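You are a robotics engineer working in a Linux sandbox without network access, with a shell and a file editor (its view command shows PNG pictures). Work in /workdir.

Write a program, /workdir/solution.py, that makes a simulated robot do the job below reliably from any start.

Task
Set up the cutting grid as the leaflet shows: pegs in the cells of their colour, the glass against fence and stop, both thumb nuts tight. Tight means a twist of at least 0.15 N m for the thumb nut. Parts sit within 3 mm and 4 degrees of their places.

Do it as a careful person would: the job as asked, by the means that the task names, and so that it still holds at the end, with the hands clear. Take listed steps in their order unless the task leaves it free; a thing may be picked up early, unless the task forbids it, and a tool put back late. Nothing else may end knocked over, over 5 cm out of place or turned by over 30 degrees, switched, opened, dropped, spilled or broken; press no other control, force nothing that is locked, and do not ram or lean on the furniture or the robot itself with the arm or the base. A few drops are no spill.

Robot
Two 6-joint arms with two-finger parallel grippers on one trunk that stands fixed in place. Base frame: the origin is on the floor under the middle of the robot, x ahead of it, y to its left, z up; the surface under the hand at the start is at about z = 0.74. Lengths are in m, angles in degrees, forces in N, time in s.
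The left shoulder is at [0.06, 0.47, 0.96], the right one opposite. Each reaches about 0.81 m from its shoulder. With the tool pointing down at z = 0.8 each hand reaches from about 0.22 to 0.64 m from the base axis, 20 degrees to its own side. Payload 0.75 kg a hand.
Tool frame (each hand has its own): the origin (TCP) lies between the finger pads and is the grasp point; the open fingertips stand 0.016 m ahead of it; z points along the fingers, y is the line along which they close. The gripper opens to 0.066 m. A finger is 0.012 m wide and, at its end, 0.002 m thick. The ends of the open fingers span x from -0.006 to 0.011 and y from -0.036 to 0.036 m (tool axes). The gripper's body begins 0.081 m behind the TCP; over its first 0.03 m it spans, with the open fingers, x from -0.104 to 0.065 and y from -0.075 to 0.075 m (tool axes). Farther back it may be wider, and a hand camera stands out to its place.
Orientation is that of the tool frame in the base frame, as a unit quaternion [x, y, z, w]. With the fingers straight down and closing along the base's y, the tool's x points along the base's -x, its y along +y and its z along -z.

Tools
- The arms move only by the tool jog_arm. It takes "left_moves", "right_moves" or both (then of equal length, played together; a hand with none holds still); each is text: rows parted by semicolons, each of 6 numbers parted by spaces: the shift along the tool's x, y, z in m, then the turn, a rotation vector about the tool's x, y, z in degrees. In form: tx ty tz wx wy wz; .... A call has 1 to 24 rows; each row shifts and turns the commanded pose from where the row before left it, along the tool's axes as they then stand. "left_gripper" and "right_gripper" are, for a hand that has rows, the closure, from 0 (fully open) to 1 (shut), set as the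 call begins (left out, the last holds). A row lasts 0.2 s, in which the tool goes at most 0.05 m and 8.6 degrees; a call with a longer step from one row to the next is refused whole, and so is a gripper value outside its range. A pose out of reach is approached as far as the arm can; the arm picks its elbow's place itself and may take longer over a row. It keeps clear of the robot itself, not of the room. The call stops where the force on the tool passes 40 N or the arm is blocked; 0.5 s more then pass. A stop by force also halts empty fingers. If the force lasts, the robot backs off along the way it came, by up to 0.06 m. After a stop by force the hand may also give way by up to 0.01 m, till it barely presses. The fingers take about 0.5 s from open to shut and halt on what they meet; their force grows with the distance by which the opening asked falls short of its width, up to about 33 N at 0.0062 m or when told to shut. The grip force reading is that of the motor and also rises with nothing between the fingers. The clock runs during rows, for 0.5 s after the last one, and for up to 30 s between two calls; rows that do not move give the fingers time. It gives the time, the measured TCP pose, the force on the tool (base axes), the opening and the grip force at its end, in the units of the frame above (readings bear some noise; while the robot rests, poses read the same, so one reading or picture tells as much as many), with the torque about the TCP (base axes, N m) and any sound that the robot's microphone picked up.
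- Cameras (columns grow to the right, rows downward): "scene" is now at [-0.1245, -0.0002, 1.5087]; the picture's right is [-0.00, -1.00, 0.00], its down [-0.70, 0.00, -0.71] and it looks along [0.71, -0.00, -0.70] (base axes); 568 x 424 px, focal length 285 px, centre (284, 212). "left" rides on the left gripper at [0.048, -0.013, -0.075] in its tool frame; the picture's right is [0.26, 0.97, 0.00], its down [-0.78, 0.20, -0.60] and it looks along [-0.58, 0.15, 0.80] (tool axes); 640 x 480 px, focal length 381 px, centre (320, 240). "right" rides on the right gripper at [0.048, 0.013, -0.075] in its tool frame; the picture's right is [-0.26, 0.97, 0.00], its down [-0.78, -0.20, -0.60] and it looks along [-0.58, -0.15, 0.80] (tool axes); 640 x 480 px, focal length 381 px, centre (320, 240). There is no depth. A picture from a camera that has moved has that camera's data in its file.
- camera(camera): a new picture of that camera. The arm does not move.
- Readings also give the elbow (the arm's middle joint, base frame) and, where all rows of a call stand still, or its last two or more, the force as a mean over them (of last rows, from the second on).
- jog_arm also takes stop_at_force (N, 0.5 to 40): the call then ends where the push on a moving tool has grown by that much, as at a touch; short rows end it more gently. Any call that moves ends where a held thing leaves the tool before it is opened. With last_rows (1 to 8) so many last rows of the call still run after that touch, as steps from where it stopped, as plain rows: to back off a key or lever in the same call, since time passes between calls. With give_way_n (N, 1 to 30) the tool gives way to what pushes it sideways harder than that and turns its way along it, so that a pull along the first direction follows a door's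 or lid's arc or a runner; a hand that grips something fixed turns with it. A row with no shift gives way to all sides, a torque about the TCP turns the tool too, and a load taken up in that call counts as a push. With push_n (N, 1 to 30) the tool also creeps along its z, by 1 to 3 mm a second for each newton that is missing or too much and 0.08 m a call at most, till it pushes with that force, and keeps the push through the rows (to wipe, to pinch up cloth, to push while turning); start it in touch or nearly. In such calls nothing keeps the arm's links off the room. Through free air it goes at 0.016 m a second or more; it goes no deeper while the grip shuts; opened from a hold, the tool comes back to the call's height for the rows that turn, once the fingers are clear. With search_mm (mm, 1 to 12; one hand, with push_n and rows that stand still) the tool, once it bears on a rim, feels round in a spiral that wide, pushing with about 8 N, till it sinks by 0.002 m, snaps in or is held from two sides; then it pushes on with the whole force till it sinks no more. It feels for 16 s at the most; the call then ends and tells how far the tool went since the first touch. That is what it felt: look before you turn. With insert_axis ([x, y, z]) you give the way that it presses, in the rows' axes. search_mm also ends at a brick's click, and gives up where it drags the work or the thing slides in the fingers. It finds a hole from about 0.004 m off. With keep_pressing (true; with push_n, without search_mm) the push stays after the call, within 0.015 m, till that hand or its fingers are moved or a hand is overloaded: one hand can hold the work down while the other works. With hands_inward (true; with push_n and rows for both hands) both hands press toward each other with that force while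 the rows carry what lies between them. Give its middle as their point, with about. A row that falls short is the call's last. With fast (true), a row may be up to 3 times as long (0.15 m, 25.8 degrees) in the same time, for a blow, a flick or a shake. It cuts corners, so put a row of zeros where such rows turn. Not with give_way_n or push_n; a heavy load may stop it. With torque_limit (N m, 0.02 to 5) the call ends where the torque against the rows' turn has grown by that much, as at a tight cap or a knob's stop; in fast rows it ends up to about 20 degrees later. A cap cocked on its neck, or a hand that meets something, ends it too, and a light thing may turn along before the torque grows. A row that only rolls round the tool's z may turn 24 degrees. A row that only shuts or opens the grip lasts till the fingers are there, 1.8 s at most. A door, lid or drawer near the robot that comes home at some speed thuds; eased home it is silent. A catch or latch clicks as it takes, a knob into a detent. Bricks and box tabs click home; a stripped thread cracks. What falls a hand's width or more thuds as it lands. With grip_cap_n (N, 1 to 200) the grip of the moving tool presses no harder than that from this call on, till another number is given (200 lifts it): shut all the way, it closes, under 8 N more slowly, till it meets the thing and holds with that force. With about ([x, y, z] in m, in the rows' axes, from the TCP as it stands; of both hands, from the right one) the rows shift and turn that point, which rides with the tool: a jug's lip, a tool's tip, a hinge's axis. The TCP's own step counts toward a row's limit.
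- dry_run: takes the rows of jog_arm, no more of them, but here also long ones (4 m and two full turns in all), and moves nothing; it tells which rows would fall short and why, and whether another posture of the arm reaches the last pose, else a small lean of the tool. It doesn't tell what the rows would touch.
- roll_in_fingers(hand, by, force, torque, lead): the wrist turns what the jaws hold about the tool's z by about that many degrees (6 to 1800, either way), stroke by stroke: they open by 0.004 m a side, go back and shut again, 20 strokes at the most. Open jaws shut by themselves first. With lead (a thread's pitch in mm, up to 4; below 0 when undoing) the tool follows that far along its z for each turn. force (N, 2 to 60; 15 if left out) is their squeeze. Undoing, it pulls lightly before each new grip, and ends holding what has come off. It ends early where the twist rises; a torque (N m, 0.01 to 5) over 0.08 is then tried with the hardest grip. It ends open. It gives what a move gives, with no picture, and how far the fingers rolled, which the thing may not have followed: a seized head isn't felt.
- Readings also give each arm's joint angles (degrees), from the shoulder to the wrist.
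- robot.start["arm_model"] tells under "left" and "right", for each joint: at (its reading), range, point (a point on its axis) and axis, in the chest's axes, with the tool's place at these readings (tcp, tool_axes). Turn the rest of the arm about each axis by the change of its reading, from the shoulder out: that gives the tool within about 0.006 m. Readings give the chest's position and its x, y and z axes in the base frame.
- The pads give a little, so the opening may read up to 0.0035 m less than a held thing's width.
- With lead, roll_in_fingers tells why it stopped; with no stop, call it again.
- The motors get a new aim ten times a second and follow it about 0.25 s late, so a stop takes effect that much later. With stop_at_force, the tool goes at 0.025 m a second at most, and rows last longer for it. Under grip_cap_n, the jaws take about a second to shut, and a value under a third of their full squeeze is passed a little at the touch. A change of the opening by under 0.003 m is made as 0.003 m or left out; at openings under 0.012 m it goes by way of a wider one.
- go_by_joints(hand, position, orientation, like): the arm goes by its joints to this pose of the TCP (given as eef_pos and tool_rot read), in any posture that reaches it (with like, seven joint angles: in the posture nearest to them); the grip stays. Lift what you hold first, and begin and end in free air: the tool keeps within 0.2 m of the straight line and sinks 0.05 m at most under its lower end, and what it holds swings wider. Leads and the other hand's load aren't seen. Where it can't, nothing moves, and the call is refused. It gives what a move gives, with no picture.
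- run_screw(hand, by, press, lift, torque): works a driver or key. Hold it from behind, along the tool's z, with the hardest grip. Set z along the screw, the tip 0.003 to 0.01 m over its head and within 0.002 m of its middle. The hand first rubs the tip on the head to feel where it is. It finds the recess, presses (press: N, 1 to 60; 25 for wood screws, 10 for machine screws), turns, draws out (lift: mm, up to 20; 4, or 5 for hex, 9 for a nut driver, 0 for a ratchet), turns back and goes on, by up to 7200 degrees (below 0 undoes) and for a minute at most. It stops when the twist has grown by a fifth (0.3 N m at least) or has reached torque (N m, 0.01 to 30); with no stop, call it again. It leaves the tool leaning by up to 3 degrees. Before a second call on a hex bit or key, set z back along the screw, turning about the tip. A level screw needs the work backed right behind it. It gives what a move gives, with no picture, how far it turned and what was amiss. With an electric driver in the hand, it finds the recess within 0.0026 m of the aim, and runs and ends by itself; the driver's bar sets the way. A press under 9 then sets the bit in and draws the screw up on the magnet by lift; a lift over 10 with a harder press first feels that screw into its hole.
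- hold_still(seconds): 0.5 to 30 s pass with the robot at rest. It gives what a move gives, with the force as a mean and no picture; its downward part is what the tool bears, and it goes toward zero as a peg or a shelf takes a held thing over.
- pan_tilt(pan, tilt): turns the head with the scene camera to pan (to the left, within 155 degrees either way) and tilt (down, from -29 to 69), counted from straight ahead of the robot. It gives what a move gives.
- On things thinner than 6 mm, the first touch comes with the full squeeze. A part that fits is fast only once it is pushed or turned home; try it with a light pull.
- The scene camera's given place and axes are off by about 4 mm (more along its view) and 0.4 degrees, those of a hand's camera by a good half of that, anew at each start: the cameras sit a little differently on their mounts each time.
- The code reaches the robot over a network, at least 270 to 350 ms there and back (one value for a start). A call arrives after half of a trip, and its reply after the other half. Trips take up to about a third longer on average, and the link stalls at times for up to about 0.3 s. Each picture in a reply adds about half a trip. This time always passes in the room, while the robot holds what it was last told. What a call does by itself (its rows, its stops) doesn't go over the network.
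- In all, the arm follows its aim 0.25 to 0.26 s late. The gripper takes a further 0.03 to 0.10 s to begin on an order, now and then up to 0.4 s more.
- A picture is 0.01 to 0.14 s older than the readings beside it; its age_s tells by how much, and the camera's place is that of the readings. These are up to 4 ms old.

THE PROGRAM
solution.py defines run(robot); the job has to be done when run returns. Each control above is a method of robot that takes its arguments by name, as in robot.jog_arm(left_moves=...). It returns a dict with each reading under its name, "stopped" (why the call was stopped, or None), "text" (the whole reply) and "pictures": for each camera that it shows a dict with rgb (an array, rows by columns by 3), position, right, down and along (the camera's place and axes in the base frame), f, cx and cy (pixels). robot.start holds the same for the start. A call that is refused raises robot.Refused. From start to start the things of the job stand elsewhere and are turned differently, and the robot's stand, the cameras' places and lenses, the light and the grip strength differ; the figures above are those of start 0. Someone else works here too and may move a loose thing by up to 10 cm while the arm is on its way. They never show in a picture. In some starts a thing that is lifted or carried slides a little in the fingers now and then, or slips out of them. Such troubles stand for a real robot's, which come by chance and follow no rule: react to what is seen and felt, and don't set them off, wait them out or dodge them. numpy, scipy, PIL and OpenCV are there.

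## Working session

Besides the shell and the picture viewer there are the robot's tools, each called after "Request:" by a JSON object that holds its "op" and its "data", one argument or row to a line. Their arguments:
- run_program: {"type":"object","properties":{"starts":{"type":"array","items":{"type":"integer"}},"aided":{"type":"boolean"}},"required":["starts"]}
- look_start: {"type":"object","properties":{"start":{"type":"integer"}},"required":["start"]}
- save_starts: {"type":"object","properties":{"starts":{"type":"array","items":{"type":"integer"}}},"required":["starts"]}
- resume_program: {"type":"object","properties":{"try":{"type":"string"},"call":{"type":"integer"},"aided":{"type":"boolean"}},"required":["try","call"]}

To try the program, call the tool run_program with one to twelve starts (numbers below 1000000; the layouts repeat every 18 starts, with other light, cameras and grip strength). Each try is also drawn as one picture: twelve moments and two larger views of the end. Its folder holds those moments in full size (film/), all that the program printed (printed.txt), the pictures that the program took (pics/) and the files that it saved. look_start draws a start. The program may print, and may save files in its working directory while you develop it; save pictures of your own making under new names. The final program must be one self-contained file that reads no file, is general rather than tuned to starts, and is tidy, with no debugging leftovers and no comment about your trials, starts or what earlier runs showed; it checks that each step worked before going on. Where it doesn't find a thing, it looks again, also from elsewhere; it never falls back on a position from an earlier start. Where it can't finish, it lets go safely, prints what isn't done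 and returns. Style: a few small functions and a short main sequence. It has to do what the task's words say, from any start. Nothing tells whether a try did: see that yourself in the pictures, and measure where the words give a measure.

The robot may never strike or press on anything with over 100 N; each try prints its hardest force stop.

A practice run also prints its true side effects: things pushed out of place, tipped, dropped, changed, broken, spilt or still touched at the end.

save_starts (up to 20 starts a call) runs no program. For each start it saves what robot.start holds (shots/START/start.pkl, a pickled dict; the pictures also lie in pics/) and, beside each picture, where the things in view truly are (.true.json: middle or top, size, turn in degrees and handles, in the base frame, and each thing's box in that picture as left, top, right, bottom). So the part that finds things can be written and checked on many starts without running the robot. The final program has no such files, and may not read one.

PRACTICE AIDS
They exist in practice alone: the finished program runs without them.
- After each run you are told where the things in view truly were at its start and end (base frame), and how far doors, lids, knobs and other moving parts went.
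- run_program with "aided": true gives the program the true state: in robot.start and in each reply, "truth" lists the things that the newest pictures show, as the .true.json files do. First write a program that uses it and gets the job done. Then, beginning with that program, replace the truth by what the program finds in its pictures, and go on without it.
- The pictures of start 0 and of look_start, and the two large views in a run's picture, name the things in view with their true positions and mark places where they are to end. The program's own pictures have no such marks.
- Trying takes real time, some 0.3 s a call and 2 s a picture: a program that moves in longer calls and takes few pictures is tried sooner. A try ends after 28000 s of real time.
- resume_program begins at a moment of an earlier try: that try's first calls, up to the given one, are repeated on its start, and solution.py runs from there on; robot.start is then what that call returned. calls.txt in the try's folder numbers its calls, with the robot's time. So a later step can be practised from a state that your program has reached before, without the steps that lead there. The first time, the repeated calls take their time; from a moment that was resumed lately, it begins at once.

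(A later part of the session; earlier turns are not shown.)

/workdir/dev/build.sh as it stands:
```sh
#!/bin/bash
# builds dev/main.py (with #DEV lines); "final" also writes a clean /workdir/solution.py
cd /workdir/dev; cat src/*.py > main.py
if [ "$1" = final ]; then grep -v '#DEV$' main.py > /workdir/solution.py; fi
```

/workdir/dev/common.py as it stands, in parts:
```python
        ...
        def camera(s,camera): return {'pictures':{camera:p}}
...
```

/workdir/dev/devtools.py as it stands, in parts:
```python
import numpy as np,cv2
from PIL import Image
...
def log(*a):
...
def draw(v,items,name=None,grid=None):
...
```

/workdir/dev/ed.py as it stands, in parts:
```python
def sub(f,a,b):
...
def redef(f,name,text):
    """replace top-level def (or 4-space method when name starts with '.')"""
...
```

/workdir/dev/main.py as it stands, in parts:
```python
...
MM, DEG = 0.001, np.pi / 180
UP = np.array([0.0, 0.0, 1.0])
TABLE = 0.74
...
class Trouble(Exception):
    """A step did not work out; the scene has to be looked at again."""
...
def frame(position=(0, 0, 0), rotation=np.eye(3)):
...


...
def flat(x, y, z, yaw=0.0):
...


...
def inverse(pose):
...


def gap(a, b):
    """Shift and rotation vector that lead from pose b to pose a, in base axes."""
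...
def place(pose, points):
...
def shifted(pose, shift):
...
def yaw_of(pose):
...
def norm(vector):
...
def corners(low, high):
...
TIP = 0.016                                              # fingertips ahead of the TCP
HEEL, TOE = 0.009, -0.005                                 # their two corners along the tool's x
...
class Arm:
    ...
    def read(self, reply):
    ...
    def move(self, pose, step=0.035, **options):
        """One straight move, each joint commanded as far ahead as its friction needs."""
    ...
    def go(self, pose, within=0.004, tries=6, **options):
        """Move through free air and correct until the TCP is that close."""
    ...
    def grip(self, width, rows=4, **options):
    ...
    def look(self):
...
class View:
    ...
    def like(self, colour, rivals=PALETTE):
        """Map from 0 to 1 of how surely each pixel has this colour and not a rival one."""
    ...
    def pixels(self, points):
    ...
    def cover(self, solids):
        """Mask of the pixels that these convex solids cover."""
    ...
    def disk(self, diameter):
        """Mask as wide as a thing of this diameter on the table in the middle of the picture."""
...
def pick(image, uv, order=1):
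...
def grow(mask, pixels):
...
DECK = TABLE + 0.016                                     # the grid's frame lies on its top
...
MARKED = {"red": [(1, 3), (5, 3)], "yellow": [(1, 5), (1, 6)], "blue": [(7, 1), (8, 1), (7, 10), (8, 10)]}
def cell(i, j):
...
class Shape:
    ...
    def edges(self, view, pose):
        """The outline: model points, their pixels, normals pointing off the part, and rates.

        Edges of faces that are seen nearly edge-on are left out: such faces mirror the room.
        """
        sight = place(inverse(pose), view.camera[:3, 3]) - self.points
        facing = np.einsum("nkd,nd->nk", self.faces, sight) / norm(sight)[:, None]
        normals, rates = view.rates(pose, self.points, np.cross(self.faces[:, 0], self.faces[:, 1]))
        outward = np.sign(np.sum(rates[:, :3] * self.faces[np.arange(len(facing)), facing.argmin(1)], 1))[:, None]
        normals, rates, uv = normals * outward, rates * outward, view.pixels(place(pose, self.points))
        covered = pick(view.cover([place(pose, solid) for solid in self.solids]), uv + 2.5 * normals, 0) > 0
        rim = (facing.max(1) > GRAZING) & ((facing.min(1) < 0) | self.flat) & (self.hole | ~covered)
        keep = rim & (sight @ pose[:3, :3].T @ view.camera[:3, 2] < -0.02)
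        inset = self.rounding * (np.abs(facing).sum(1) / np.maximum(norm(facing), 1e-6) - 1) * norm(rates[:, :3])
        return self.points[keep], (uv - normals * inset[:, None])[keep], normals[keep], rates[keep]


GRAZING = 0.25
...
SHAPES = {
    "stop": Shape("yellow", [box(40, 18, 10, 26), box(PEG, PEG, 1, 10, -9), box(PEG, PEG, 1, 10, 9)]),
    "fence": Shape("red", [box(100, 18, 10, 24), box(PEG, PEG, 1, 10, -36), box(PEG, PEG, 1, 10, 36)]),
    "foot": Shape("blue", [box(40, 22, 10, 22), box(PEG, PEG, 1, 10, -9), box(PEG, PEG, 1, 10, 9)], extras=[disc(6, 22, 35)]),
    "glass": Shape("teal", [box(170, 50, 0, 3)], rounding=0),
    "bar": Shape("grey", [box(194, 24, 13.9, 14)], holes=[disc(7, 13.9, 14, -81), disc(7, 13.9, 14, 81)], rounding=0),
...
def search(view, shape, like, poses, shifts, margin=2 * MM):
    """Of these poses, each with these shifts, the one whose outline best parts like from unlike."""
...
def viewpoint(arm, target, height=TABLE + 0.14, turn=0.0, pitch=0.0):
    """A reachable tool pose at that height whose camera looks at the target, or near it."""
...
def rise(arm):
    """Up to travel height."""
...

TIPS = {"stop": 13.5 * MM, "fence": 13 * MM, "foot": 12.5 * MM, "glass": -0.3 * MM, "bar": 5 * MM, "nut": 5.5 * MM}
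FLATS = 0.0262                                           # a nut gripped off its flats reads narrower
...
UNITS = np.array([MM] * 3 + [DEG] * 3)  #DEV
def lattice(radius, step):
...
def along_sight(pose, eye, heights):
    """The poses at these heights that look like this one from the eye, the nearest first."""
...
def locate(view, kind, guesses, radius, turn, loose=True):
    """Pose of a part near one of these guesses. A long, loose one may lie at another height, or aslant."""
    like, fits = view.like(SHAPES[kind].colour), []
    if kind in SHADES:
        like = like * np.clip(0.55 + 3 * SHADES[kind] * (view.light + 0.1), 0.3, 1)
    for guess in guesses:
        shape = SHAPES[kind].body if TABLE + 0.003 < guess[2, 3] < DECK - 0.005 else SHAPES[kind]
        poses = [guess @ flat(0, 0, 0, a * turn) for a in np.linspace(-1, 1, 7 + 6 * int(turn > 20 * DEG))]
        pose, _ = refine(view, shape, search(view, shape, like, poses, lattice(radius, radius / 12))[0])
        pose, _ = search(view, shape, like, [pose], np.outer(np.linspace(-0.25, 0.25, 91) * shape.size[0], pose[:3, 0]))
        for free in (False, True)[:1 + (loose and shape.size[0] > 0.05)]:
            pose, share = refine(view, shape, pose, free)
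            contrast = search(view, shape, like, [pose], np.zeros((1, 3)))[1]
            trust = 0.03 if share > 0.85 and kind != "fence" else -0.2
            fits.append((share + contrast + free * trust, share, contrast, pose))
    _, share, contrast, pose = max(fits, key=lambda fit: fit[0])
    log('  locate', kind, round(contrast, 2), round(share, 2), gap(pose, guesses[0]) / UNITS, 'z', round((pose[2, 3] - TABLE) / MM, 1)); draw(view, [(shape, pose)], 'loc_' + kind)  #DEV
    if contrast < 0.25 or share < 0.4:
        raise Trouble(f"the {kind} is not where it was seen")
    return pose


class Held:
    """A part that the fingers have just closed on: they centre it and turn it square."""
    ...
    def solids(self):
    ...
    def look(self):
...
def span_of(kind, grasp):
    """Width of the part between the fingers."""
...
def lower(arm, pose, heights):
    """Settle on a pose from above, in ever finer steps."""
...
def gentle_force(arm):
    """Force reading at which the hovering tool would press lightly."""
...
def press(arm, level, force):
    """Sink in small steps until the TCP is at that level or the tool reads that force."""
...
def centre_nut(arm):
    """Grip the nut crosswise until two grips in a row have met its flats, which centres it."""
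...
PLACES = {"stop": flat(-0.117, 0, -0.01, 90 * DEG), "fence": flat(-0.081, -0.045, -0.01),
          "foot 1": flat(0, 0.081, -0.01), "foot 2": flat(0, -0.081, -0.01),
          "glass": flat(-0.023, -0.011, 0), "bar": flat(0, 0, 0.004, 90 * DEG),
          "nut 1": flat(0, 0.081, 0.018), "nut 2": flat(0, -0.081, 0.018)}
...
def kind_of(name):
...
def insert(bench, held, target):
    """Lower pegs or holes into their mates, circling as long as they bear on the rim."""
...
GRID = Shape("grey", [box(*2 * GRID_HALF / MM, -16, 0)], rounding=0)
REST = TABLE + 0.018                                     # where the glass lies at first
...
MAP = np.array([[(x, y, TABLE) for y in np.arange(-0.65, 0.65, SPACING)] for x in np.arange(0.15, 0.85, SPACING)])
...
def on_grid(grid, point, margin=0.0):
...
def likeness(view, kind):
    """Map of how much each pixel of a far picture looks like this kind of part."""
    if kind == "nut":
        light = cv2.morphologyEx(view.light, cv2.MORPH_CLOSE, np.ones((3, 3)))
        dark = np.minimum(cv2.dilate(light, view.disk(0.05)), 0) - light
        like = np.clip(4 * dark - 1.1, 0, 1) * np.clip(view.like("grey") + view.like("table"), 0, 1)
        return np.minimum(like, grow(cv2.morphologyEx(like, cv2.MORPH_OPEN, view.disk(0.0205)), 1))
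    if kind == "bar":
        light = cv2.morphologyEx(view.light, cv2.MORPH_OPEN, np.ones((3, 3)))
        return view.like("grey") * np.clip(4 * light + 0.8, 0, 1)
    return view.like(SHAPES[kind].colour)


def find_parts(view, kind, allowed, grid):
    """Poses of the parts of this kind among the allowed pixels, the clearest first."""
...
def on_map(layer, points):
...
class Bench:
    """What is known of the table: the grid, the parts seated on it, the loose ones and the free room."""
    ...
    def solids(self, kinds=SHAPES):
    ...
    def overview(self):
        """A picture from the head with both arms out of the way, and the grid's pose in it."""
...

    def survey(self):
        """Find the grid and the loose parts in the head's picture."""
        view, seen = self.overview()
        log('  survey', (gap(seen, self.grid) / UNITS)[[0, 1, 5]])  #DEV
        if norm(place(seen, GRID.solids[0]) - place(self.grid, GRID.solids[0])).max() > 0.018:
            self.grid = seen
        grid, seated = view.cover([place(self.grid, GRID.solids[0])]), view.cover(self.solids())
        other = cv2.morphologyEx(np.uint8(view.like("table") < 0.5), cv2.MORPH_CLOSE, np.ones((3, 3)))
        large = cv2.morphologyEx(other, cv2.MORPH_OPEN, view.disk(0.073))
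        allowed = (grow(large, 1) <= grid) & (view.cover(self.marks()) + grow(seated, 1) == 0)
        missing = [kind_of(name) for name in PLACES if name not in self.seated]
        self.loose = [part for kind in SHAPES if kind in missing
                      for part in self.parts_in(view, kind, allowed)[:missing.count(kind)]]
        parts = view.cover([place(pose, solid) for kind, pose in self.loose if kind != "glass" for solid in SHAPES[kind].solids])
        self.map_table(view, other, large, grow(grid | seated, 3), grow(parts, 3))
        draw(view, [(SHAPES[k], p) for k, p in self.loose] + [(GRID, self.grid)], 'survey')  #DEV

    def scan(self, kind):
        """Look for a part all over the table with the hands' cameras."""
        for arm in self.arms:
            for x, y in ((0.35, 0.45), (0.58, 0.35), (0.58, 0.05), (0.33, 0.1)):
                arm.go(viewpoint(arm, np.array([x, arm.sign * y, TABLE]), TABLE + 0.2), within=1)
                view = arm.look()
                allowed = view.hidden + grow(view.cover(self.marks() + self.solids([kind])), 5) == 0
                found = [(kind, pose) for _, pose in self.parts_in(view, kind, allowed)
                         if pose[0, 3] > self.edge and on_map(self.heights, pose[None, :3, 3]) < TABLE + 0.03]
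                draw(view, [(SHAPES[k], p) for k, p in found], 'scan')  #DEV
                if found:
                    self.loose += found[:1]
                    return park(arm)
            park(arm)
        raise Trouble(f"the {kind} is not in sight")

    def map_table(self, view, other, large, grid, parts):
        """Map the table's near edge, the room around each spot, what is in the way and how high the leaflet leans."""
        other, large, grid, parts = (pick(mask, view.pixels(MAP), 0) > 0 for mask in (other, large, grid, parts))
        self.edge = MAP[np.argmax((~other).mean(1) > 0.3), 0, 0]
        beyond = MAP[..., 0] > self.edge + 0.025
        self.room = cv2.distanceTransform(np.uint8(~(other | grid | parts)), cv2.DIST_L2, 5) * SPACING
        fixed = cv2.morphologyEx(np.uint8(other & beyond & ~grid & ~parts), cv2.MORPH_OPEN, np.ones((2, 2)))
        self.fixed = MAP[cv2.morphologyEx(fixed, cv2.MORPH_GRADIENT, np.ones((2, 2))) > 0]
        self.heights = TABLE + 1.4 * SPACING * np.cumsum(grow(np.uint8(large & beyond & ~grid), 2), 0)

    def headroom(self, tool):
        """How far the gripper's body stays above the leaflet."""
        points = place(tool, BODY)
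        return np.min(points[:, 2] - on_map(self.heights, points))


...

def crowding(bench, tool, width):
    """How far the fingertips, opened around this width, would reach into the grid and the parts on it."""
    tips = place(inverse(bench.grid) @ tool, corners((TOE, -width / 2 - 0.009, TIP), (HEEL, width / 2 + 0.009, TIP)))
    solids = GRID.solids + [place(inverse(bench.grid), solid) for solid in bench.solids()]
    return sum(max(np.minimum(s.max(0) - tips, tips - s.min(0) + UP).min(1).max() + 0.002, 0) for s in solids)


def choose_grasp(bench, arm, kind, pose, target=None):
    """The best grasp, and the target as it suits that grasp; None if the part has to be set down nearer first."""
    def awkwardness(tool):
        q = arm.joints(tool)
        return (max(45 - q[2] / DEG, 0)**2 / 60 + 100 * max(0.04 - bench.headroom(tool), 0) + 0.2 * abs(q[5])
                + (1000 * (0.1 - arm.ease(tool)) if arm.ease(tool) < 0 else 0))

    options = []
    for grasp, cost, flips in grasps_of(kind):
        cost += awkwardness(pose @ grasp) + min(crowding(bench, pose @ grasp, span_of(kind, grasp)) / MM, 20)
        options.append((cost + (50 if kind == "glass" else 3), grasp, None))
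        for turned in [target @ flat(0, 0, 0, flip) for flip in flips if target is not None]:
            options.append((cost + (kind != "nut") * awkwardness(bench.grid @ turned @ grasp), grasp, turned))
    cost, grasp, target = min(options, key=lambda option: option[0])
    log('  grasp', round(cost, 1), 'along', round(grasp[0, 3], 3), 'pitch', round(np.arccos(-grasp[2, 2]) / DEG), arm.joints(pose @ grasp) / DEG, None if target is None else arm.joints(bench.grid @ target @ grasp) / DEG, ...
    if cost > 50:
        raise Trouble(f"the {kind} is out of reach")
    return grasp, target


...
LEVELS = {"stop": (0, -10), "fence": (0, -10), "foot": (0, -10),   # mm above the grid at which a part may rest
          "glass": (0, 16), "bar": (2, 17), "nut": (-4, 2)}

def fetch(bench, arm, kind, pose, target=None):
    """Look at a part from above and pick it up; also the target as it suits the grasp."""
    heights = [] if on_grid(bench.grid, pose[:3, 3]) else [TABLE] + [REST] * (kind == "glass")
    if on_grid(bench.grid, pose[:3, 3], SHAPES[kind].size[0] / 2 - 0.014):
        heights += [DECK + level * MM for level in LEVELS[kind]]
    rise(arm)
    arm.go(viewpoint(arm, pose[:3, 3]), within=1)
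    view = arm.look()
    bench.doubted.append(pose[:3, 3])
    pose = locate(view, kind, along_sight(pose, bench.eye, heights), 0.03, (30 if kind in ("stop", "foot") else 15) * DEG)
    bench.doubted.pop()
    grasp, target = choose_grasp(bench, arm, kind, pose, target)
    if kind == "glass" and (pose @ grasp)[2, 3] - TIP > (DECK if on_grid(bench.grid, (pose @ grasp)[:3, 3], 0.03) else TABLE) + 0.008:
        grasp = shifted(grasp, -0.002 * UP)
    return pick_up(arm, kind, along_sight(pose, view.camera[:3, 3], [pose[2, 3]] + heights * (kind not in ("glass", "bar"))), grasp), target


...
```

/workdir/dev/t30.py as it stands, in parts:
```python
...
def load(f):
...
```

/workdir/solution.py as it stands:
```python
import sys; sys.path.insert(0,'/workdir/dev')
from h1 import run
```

View /workdir/dev/v.png

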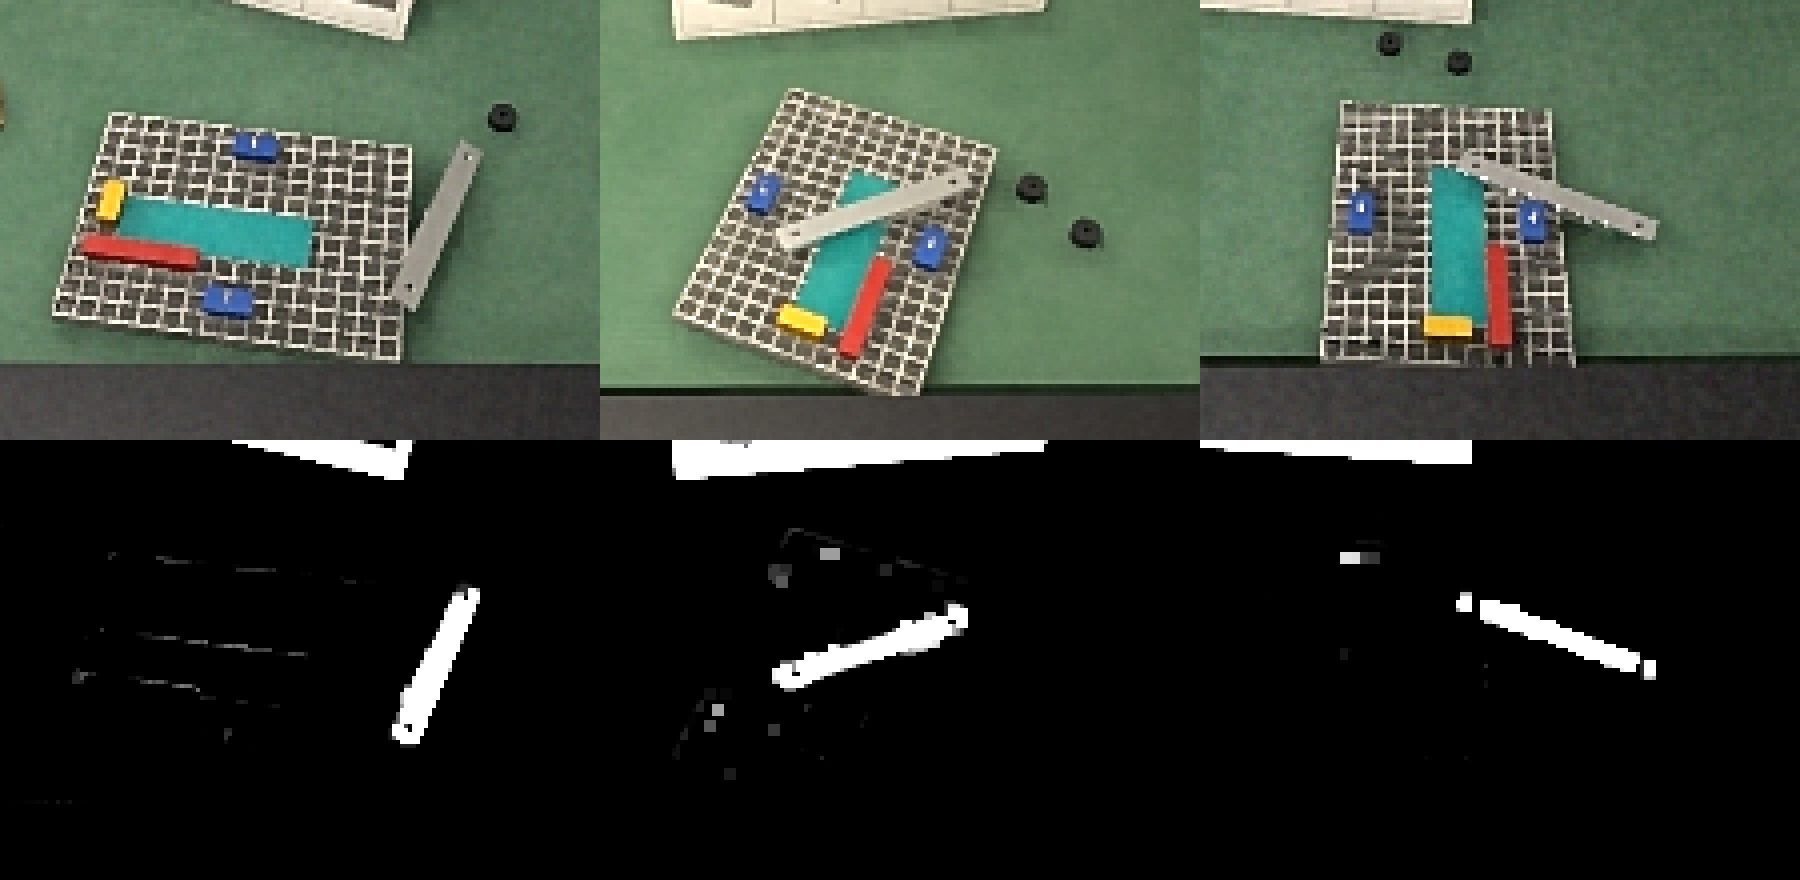

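```bash
cd /workdir/dev; cat > /tmp/x.py <<'E'
from ed import *
sub('j','''        light = cv2.morphologyEx(view.light, cv2.MORPH_OPEN, np.ones((3, 3)))
''','''        light = cv2.morphologyEx(view.light, cv2.MORPH_OPEN, np.ones_like(view.disk(0.01)))
''')
redef('j','.marks','')
redef('j','.parts_in','''
    def parts_in(self, view, kind, blocked):
        """The loose parts of this kind on the table or the grid, outside the blocked pixels."""
        marks = [place(self.grid, cell(*ij) + lattice(0.01, 0.02)) for ij in MARKED.get(SHAPES[kind].colour, [])]
        allowed = blocked + cv2.dilate(view.cover(marks + self.solids([kind])), view.disk(0.01)) == 0
        self.eye = view.camera[:3, 3]
        return [(kind, pose) for pose in find_parts(view, kind, allowed, self.grid)
                if (self.edge < pose[0, 3] < 0.8 or on_grid(self.grid, pose[:3, 3]))
                and sum(norm((pose[:3, 3] - spot)[:2]) < 0.012 for spot in self.doubted) < 2]
''')
redef('j','.survey','''
    def survey(self):
        """Find the grid, the table's near edge and the loose parts in the head's picture."""
        view, seen = self.overview()
        log('  survey', (gap(seen, self.grid) / UNITS)[[0, 1, 5]])  #DEV
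        if norm(place(seen, GRID.solids[0]) - place(self.grid, GRID.solids[0])).max() > 0.018:
            self.grid = seen
        grid = view.cover([place(self.grid, GRID.solids[0])] + self.solids())
        other = cv2.morphologyEx(np.uint8(view.like("table") < 0.5), cv2.MORPH_CLOSE, np.ones((3, 3)))
        large = cv2.morphologyEx(other & ~grid, cv2.MORPH_OPEN, view.disk(0.073))
        self.edge = MAP[np.argmax((pick(other, view.pixels(MAP), 0) == 0).mean(1) > 0.3), 0, 0]
        missing = [kind_of(name) for name in PLACES if name not in self.seated]
        self.loose = [part for kind in SHAPES if kind in missing
                      for part in self.parts_in(view, kind, grow(large, 1))[:missing.count(kind)]]
        parts = [place(pose, solid) for kind, pose in self.loose if kind != "glass" for solid in SHAPES[kind].solids]
        self.map_table(view, other, large, grow(grid, 3), grow(view.cover(parts), 3))
        draw(view, [(SHAPES[k], p) for k, p in self.loose] + [(GRID, self.grid)], 'survey')  #DEV
''')
sub('j','''                allowed = view.hidden + grow(view.cover(self.marks() + self.solids([kind])), 5) == 0
                found = [(kind, pose) for _, pose in self.parts_in(view, kind, allowed)
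                         if pose[0, 3] > self.edge and on_map(self.heights, pose[None, :3, 3]) < TABLE + 0.03]
''','''                found = [(kind, pose) for _, pose in self.parts_in(view, kind, view.hidden)
                         if on_map(self.heights, pose[None, :3, 3]) < TABLE + 0.03]
''')
sub('j','''        """Map the table's near edge, the room around each spot, what is in the way and how high the leaflet leans."""''','''        """Map the room around each spot, what is in the way and how high the leaflet leans."""''')
sub('j','''        self.edge = MAP[np.argmax((~other).mean(1) > 0.3), 0, 0]
''','')
sub('j','''    def headroom(self, tool):''','''    def look_past(self, arm):
        """A picture from this hand in which the pegged parts on the grid count as hiding things."""
        view = arm.look()
        view.hidden |= grow(view.cover(self.solids(("stop", "fence", "foot"))), 3)
        return view

    def clash(self, tool, width):
        """How far the fingertips, open around this width, would reach into the table, the grid or its parts."""
        half, to_grid = width / 2 + 0.009, inverse(self.grid)
        tips = place(to_grid @ tool, np.r_[corners((TOE, -half, TIP), (HEEL, half, TIP)),
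                                           corners((TOE, -width / 2, TIP), (HEEL, width / 2, TIP))])
        floor = np.full(len(tips), TABLE - DECK)
        for solid in GRID.solids + [place(to_grid, solid) for solid in self.solids()]:
            over = ((tips > solid.min(0) - 0.001) & (tips < solid.max(0) + 0.001))[:, :2].all(1)
            floor[over] = np.maximum(floor[over], solid[:, 2].max())
        return max(np.max(floor - tips[:, 2]), 0)

    def headroom(self, tool):''')
redef('k','crowding','')
sub('k','min(crowding(bench, pose @ grasp, span_of(kind, grasp)) / MM, 20)','min(bench.clash(pose @ grasp, span_of(kind, grasp)) / MM, 20)')
redef('k','fetch','''
def fetch(bench, arm, kind, pose, target=None):
    """Look at a part from above and pick it up; also the target as it suits the grasp."""
    heights = [] if on_grid(bench.grid, pose[:3, 3]) else [TABLE] + [REST] * (kind == "glass")
    if on_grid(bench.grid, pose[:3, 3], SHAPES[kind].size[0] / 2 - 0.014):
        heights += [DECK + level * MM for level in LEVELS[kind]]
    rise(arm)
    arm.go(viewpoint(arm, pose[:3, 3]), within=1)
    view, turn = bench.look_past(arm), (30 if kind in ("stop", "foot") else 15) * DEG
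    bench.doubted.append(pose[:3, 3])
    pose = locate(view, kind, along_sight(pose, bench.eye, heights), 0.03, turn)
    bench.doubted.pop()
    grasp, target = choose_grasp(bench, arm, kind, pose, target)
    guesses = along_sight(flat(*pose[:3, 3], yaw_of(pose)), view.camera[:3, 3], heights)
    return pick_up(bench, arm, kind, [pose] * (gap(pose, guesses[0]) != 0).any() + guesses, grasp), target
''')
redef('g','pick_up','''
def pick_up(bench, arm, kind, guesses, grasp):
    """Measure the part from close by, grip it and lift it."""
    width = span_of(kind, grasp)
    arm.go(shifted(guesses[0] @ grasp, 0.075 * UP), within=1)
    arm.go(shifted(guesses[0] @ grasp, 0.045 * UP), within=0.003)
    pose = locate(bench.look_past(arm), kind, guesses, 0.008, 3 * DEG)
    tool = shifted(pose @ grasp, np.clip(bench.clash(pose @ grasp, width) - 0.3 * MM, 0, 0.004) * UP)
    arm.grip(width + 0.018)
    for height in (0.02, 0.012, 0.012):
        lower(arm, tool, (height, 0.007, 0.003))
        press(arm, tool[2, 3] + 0.0005, gentle_force(arm))
        log('  at grasp', gap(arm.pose, tool) / UNITS, arm.force, 'raised', round((tool - pose @ grasp)[2, 3] / MM, 1))  #DEV
        miss = np.abs(gap(arm.pose, tool)[:3])
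        if np.max(miss / [2.5, 2.5, 1.5]) < MM:
            break
        if miss[2] > 0.008:
            raise Trouble(f"the fingers do not get down to the {kind}")
    arm.grip(0, rows=6)
    if kind == "nut" and grasp[2, 2] < -0.999:
        centre_nut(arm)
        pose = frame((*(arm.pose @ frame((0, 0, TIP)))[:2, 3], pose[2, 3]), pose[:3, :3])
    if abs(arm.width - width + 0.0007) > 0.002:
        log('  width', arm.width)  #DEV
        raise Trouble(f"the fingers did not get the {kind}")
    arm.held = Held(arm, kind, pose)
    arm.move(shifted(arm.pose, 0.03 * UP), step=0.01)
    arm.held.look()
    return arm.held
''')
sub('g','"glass": -0.3 * MM','"glass": -2.3 * MM')
sub('g','''            fits.append((share + contrast + free * trust, share, contrast, pose))
''','''            fits += [(share + contrast + free * trust, share, contrast, pose)] * int(pose[2, 3] > TABLE - 0.005)
''')
sub('e','''(facing.max(1) > GRAZING) &''','''(facing.max(1) > GRAZING * (self.size[2] > 0.004)) &''')
sub('e','''Edges of faces that are seen nearly edge-on are left out''','''Edges of tall faces that are seen nearly edge-on are left out''')
E
PYTHONPATH=. python /tmp/x.py; ./build.sh; grep -h 'gripped' ../runs/05[3467]_*/log.txt | awk '{k=$2; w=$3; if(!(k in lo)||w<lo[k])lo[k]=w; if(w>hi[k])hi[k]=w} END{for(k in lo)print k,lo[k],hi[k]}'; grep -h 'gripped nut' ../runs/05[3467]_*/log.txt | awk '{print $3}' | sort | uniq -c | tr '\n' ';'
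cat > t55.py <<'E'
# offline survey on stored head pictures, against the logged result
import sys,glob,re; sys.path.insert(0,'/workdir/dev')
from t30 import *
import main
bad=n=0
for d in sorted(glob.glob('/workdir/runs/05[467]_start*')):
    L=open(d+'/log.txt').read().split('\n'); seated=[]; job=None
    for i,l in enumerate(L):
        if l.startswith('===== job'): job=re.match(r'===== job (.*?) (left|right)',l).group(1)
        if 'CHECK' in l and job not in seated: seated.append(job)
        if 'does not sit right' in l or l.startswith('UNSEAT'): seated.pop()
        m=re.search(r'\[d(\d+)\]',l)
        if m and glob.glob(d+'/d%s_survey.jpg'%m.group(1)):
            n+=1
            if n%int(sys.argv[1]) and '057' not in d: continue
            v,P,_=load(d+'/d%s.pk'%m.group(1))
            b=Bench.__new__(Bench); b.grid=P[-1]; b.seated=list(seated); b.doubted=[]; b.overview=lambda:(v,P[-1]); b.survey()
            old=np.array([p[:2,3] for p in P[:-1]]).reshape(-1,2); new=np.array([p[:2,3] for k,p in b.loose]).reshape(-1,2)
            if old.shape!=new.shape or any(norm(old-x).min()>.006 for x in new):
                print(d[14:],m.group(1),'lost',[o.round(2) for o in old if not len(new) or norm(new-o).min()>.006],'new',[(k,p[:2,3].round(2)) for k,p in b.loose if not len(old) or norm(old-p[:2,3]).min()>.006])
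print(n)
E
python t55.py 2
```

```text
fence 0.0166 0.0171
nut 0.0248 0.027
foot 0.0206 0.0389
glass 0.0488 0.0493
bar 0.0207 0.0238
stop 0.0166 0.0171
      1 0.0248;      2 0.0249;      4 0.025;      2 0.0251;      3 0.0252;      1 0.0254;      1 0.0255;      1 0.0256;      2 0.0257;      3 0.0258;      1 0.0259;      2 0.026;      2 0.0261;      2 0.0263;      3 0.0264;      2 0.0265;      6 0.0266;     10 0.0267;     14 0.0268;     14 0.0269;     24 0.027;054_start61 045 lost [array([ 0.64, -0.28])] new [('bar', array([ 0.62, -0.29]))]
054_start61 051 lost [array([ 0.64, -0.28])] new [('bar', array([ 0.62, -0.29]))]
054_start61 065 lost [array([ 0.64, -0.28])] new [('bar', array([ 0.62, -0.29]))]
054_start61 080 lost [array([ 0.64, -0.28])] new [('bar', array([ 0.62, -0.29]))]
056_start103 083 lost [array([ 0.38, -0.25])] new [('bar', array([ 0.4 , -0.21]))]
056_start103 091 lost [array([ 0.38, -0.25])] new [('bar', array([ 0.4 , -0.21]))]
056_start103 099 lost [array([ 0.38, -0.25])] new [('bar', array([ 0.4 , -0.21]))]
056_start103 107 lost [array([ 0.38, -0.25])] new [('bar', array([ 0.4 , -0.21]))]
056_start103 115 lost [array([ 0.38, -0.25])] new [('bar', array([ 0.4 , -0.21]))]
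057_start120 070 lost [] new [('glass', array([0.47, 0.11]))]
057_start120 079 lost [] new [('glass', array([0.47, 0.11]))]
057_start120 087 lost [] new [('glass', array([0.47, 0.1 ]))]
057_start120 095 lost [] new [('glass', array([0.46, 0.1 ]))]
057_start120 102 lost [array([0.38, 0.01])] new [('glass', array([0.36, 0.03]))]
057_start120 111 lost [array([0.35, 0.02])] new [('glass', array([0.36, 0.02]))]
057_start120 115 lost [array([0.35, 0.02])] new [('glass', array([0.35, 0.02]))]
057_start120 164 lost [] new [('bar', array([ 0.39, -0.13]))]
057_start120 170 lost [] new [('bar', array([ 0.39, -0.13]))]
057_start120 176 lost [] new [('bar', array([ 0.42, -0.16]))]
057_start120 182 lost [] new [('bar', array([ 0.4, -0. ]))]
057_start120 197 lost [] new [('bar', array([0.38, 0.03]))]
057_start123 010 lost [array([0.33, 0.09])] new [('fence', array([0.31, 0.09]))]
057_start123 014 lost [array([0.33, 0.08])] new [('fence', array([0.31, 0.09]))]
057_start123 016 lost [array([0.33, 0.08])] new [('fence', array([0.31, 0.09]))]
057_start123 018 lost [array([0.33, 0.08])] new [('fence', array([0.31, 0.09]))]
057_start124 152 lost [] new [('bar', array([ 0.34, -0.19]))]
057_start124 174 lost [] new [('bar', array([0.35, 0.01]))]
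057_start124 179 lost [] new [('bar', array([ 0.35, -0.17]))]
057_start124 185 lost [] new [('bar', array([ 0.35, -0.17]))]
057_start126 022 lost [] new [('fence', array([0.44, 0.21]))]
057_start126 031 lost [] new [('fence', array([0.44, 0.21]))]
057_start126 040 lost [] new [('fence', array([0.44, 0.21]))]
057_start126 049 lost [] new [('fence', array([0.44, 0.21]))]
057_start126 058 lost [] new [('fence', array([0.44, 0.21]))]
057_start127 022 lost [array([0.36, 0.04])] new []
057_start128 018 lost [] new [('fence', array([0.52, 0.21]))]
057_start128 030 lost [] new [('fence', array([0.52, 0.22]))]
057_start128 042 lost [] new [('fence', array([0.52, 0.22]))]
057_start128 051 lost [] new [('fence', array([0.52, 0.22]))]
057_start128 060 lost [] new [('fence', array([0.52, 0.22]))]
057_start130 037 lost [array([ 0.33, -0.02])] new [('fence', array([ 0.33, -0.01]))]
057_start130 048 lost [array([0.33, 0.1 ])] new [('fence', array([0.33, 0.09]))]
057_start130 068 lost [array([ 0.33, -0.03])] new [('fence', array([ 0.34, -0.01]))]
057_start130 090 lost [array([ 0.33, -0.03])] new [('fence', array([ 0.33, -0.01]))]
057_start130 124 lost [array([ 0.33, -0.01])] new []
057_start131 018 lost [array([0.37, 0.17])] new [('fence', array([0.37, 0.15]))]
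473
```

```bash
cd /workdir/dev; ls; cat h1.json; cat h1.py; wc -l src/*.py
```

```text
__pycache__
build.sh
cal0.pkl
cal12.pkl
cal4.pkl
cal5.pkl
cn
common.py
dbg.py
devtools.py
ed.py
h1.json
h1.py
kin.py
lay.py
lg
lib0.py
ls_
lx
main.py
plot.py
sheet0.png
sheet1.png
sheet2.png
show.py
solution_055.py
src
src_054
src_056
stub.py
t1.py
t10.py
t11.py
t12.py
t13.py
t14.py
t15.py
t16.py
t17.py
t2.py
t20.py
t21.py
t22.py
t23.py
t24.py
t3.py
t30.py
t31.py
t32.py
t33.py
t34.py
t35.py
t36.py
t4.py
t5.py
t50.py
t51.py
t52.py
t53.py
t54.py
t55.py
t6.py
t7.py
t8.py
t9.py
v.png
v2.png
vis0.py
x1.py
x2.py
{"seed":1,"drops":{"fence":2,"glass":4,"bar":4},"fit":0.35,"stages":4}
"""practice harness: drops parts on purpose on their way, to test the recovery"""
import sys; sys.path.insert(0,'/workdir/dev')
import main, dbg, json
from main import *
PLAN=json.load(open('/workdir/dev/h1.json'))
def run(robot):
    rng=np.random.default_rng(int(abs(robot.start['left_eef_pos'][0])*1e4)+PLAN['seed']+int(robot.start['pictures']['left']['rgb'].sum())%1000)
    left=dict(PLAN['drops']); state={'drop':None,'fails':0}
    bench=Bench(robot); persist(bench,bench.calibrate,lambda: bench.grid is not None)
    approach0=main.approach
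    def approach(bench,held,target):
        k=held.kind; arm=held.arm
        if state['drop']:
            log('RECOVERED',k,'fails',state['fails']); state['drop']=None
            if rng.random()<PLAN['fit']: return approach0(bench,held,target)
        if left.get(k,0)<=0 or held.__dict__.get('near'): held.near=True; return approach0(bench,held,target)
        left[k]-=1; rise(arm)
        goal=held.tool_for(bench.grid@target,max(TRAVEL-held.tool_for(bench.grid@target)[2,3],.05))
        for _ in range(100):
            side=np.array([rng.uniform(.33,.58),bench.grid[1,3]+arm.sign*rng.uniform(.2,.3),goal[2,3]])
            s=rng.uniform(.25,1); yaw=(1-s)*rng.uniform(-110,110)*DEG
            tool=frame(side+s*(goal[:3,3]-side),spin(2,yaw)@goal[:3,:3]@spin(1,rng.normal()*7*DEG)@spin(0,rng.normal()*3*DEG))
            if arm.ease(tool)>0 and bench.headroom(tool)>.03: break
        arm.go(shifted(tool,.004*UP),within=1)
        arm.grip(min(arm.width+.008,OPEN)); arm.held=None
        state['drop']=k; state['fails']=-1
        log('DROP',k,round(s,2)); raise Trouble('test drop')
    def approach1(bench,held,target):
        r=approach(bench,held,target); held.near=True; return r
    main.approach=approach1
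    for stage in STAGES[:PLAN['stages']]:
        dbg.save(bench,stage); troubles=0
        while True:
            if set(stage)<=set(bench.seated) and not bench.fitter:
                k=kind_of(bench.seated[-1])
                if left.get(k,0)<=0 or k=='nut': break
                name=bench.seated.pop(); bench.misfit=(name,bench.grid@PLACES[name],state['arm']); log('UNSEAT',name)
            try:
                f0=main.finish
                def fin(b): state['arm']=b.fitter; return f0(b)
                main.finish=fin
                try: advance(bench,stage)
                finally: main.finish=f0
            except (Trouble,ValueError,robot.Refused) as t:
                import traceback; log('TROUBLE',t,'' if isinstance(t,Trouble) else traceback.format_exc())
                state['fails']+=1; troubles+=str(t)!='test drop'
                if state['drop'] and state['fails']>=5 or troubles>14:
                    print('STUCK',state['drop'],t); log('STUCK',state['drop']); empty_hands(bench); bench.overview(); return
    empty_hands(bench); bench.overview(); print('all recovered')
   87 src/a_base.py
  184 src/b_arm.py
  112 src/c_view.py
   98 src/d_grid.py
  113 src/e_parts.py
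   87 src/f_cal.py
  177 src/g_hand.py
   55 src/h_drag.py
  206 src/i_fit.py
  173 src/j_scene.py
  215 src/k_plan.py
 1507 total
```

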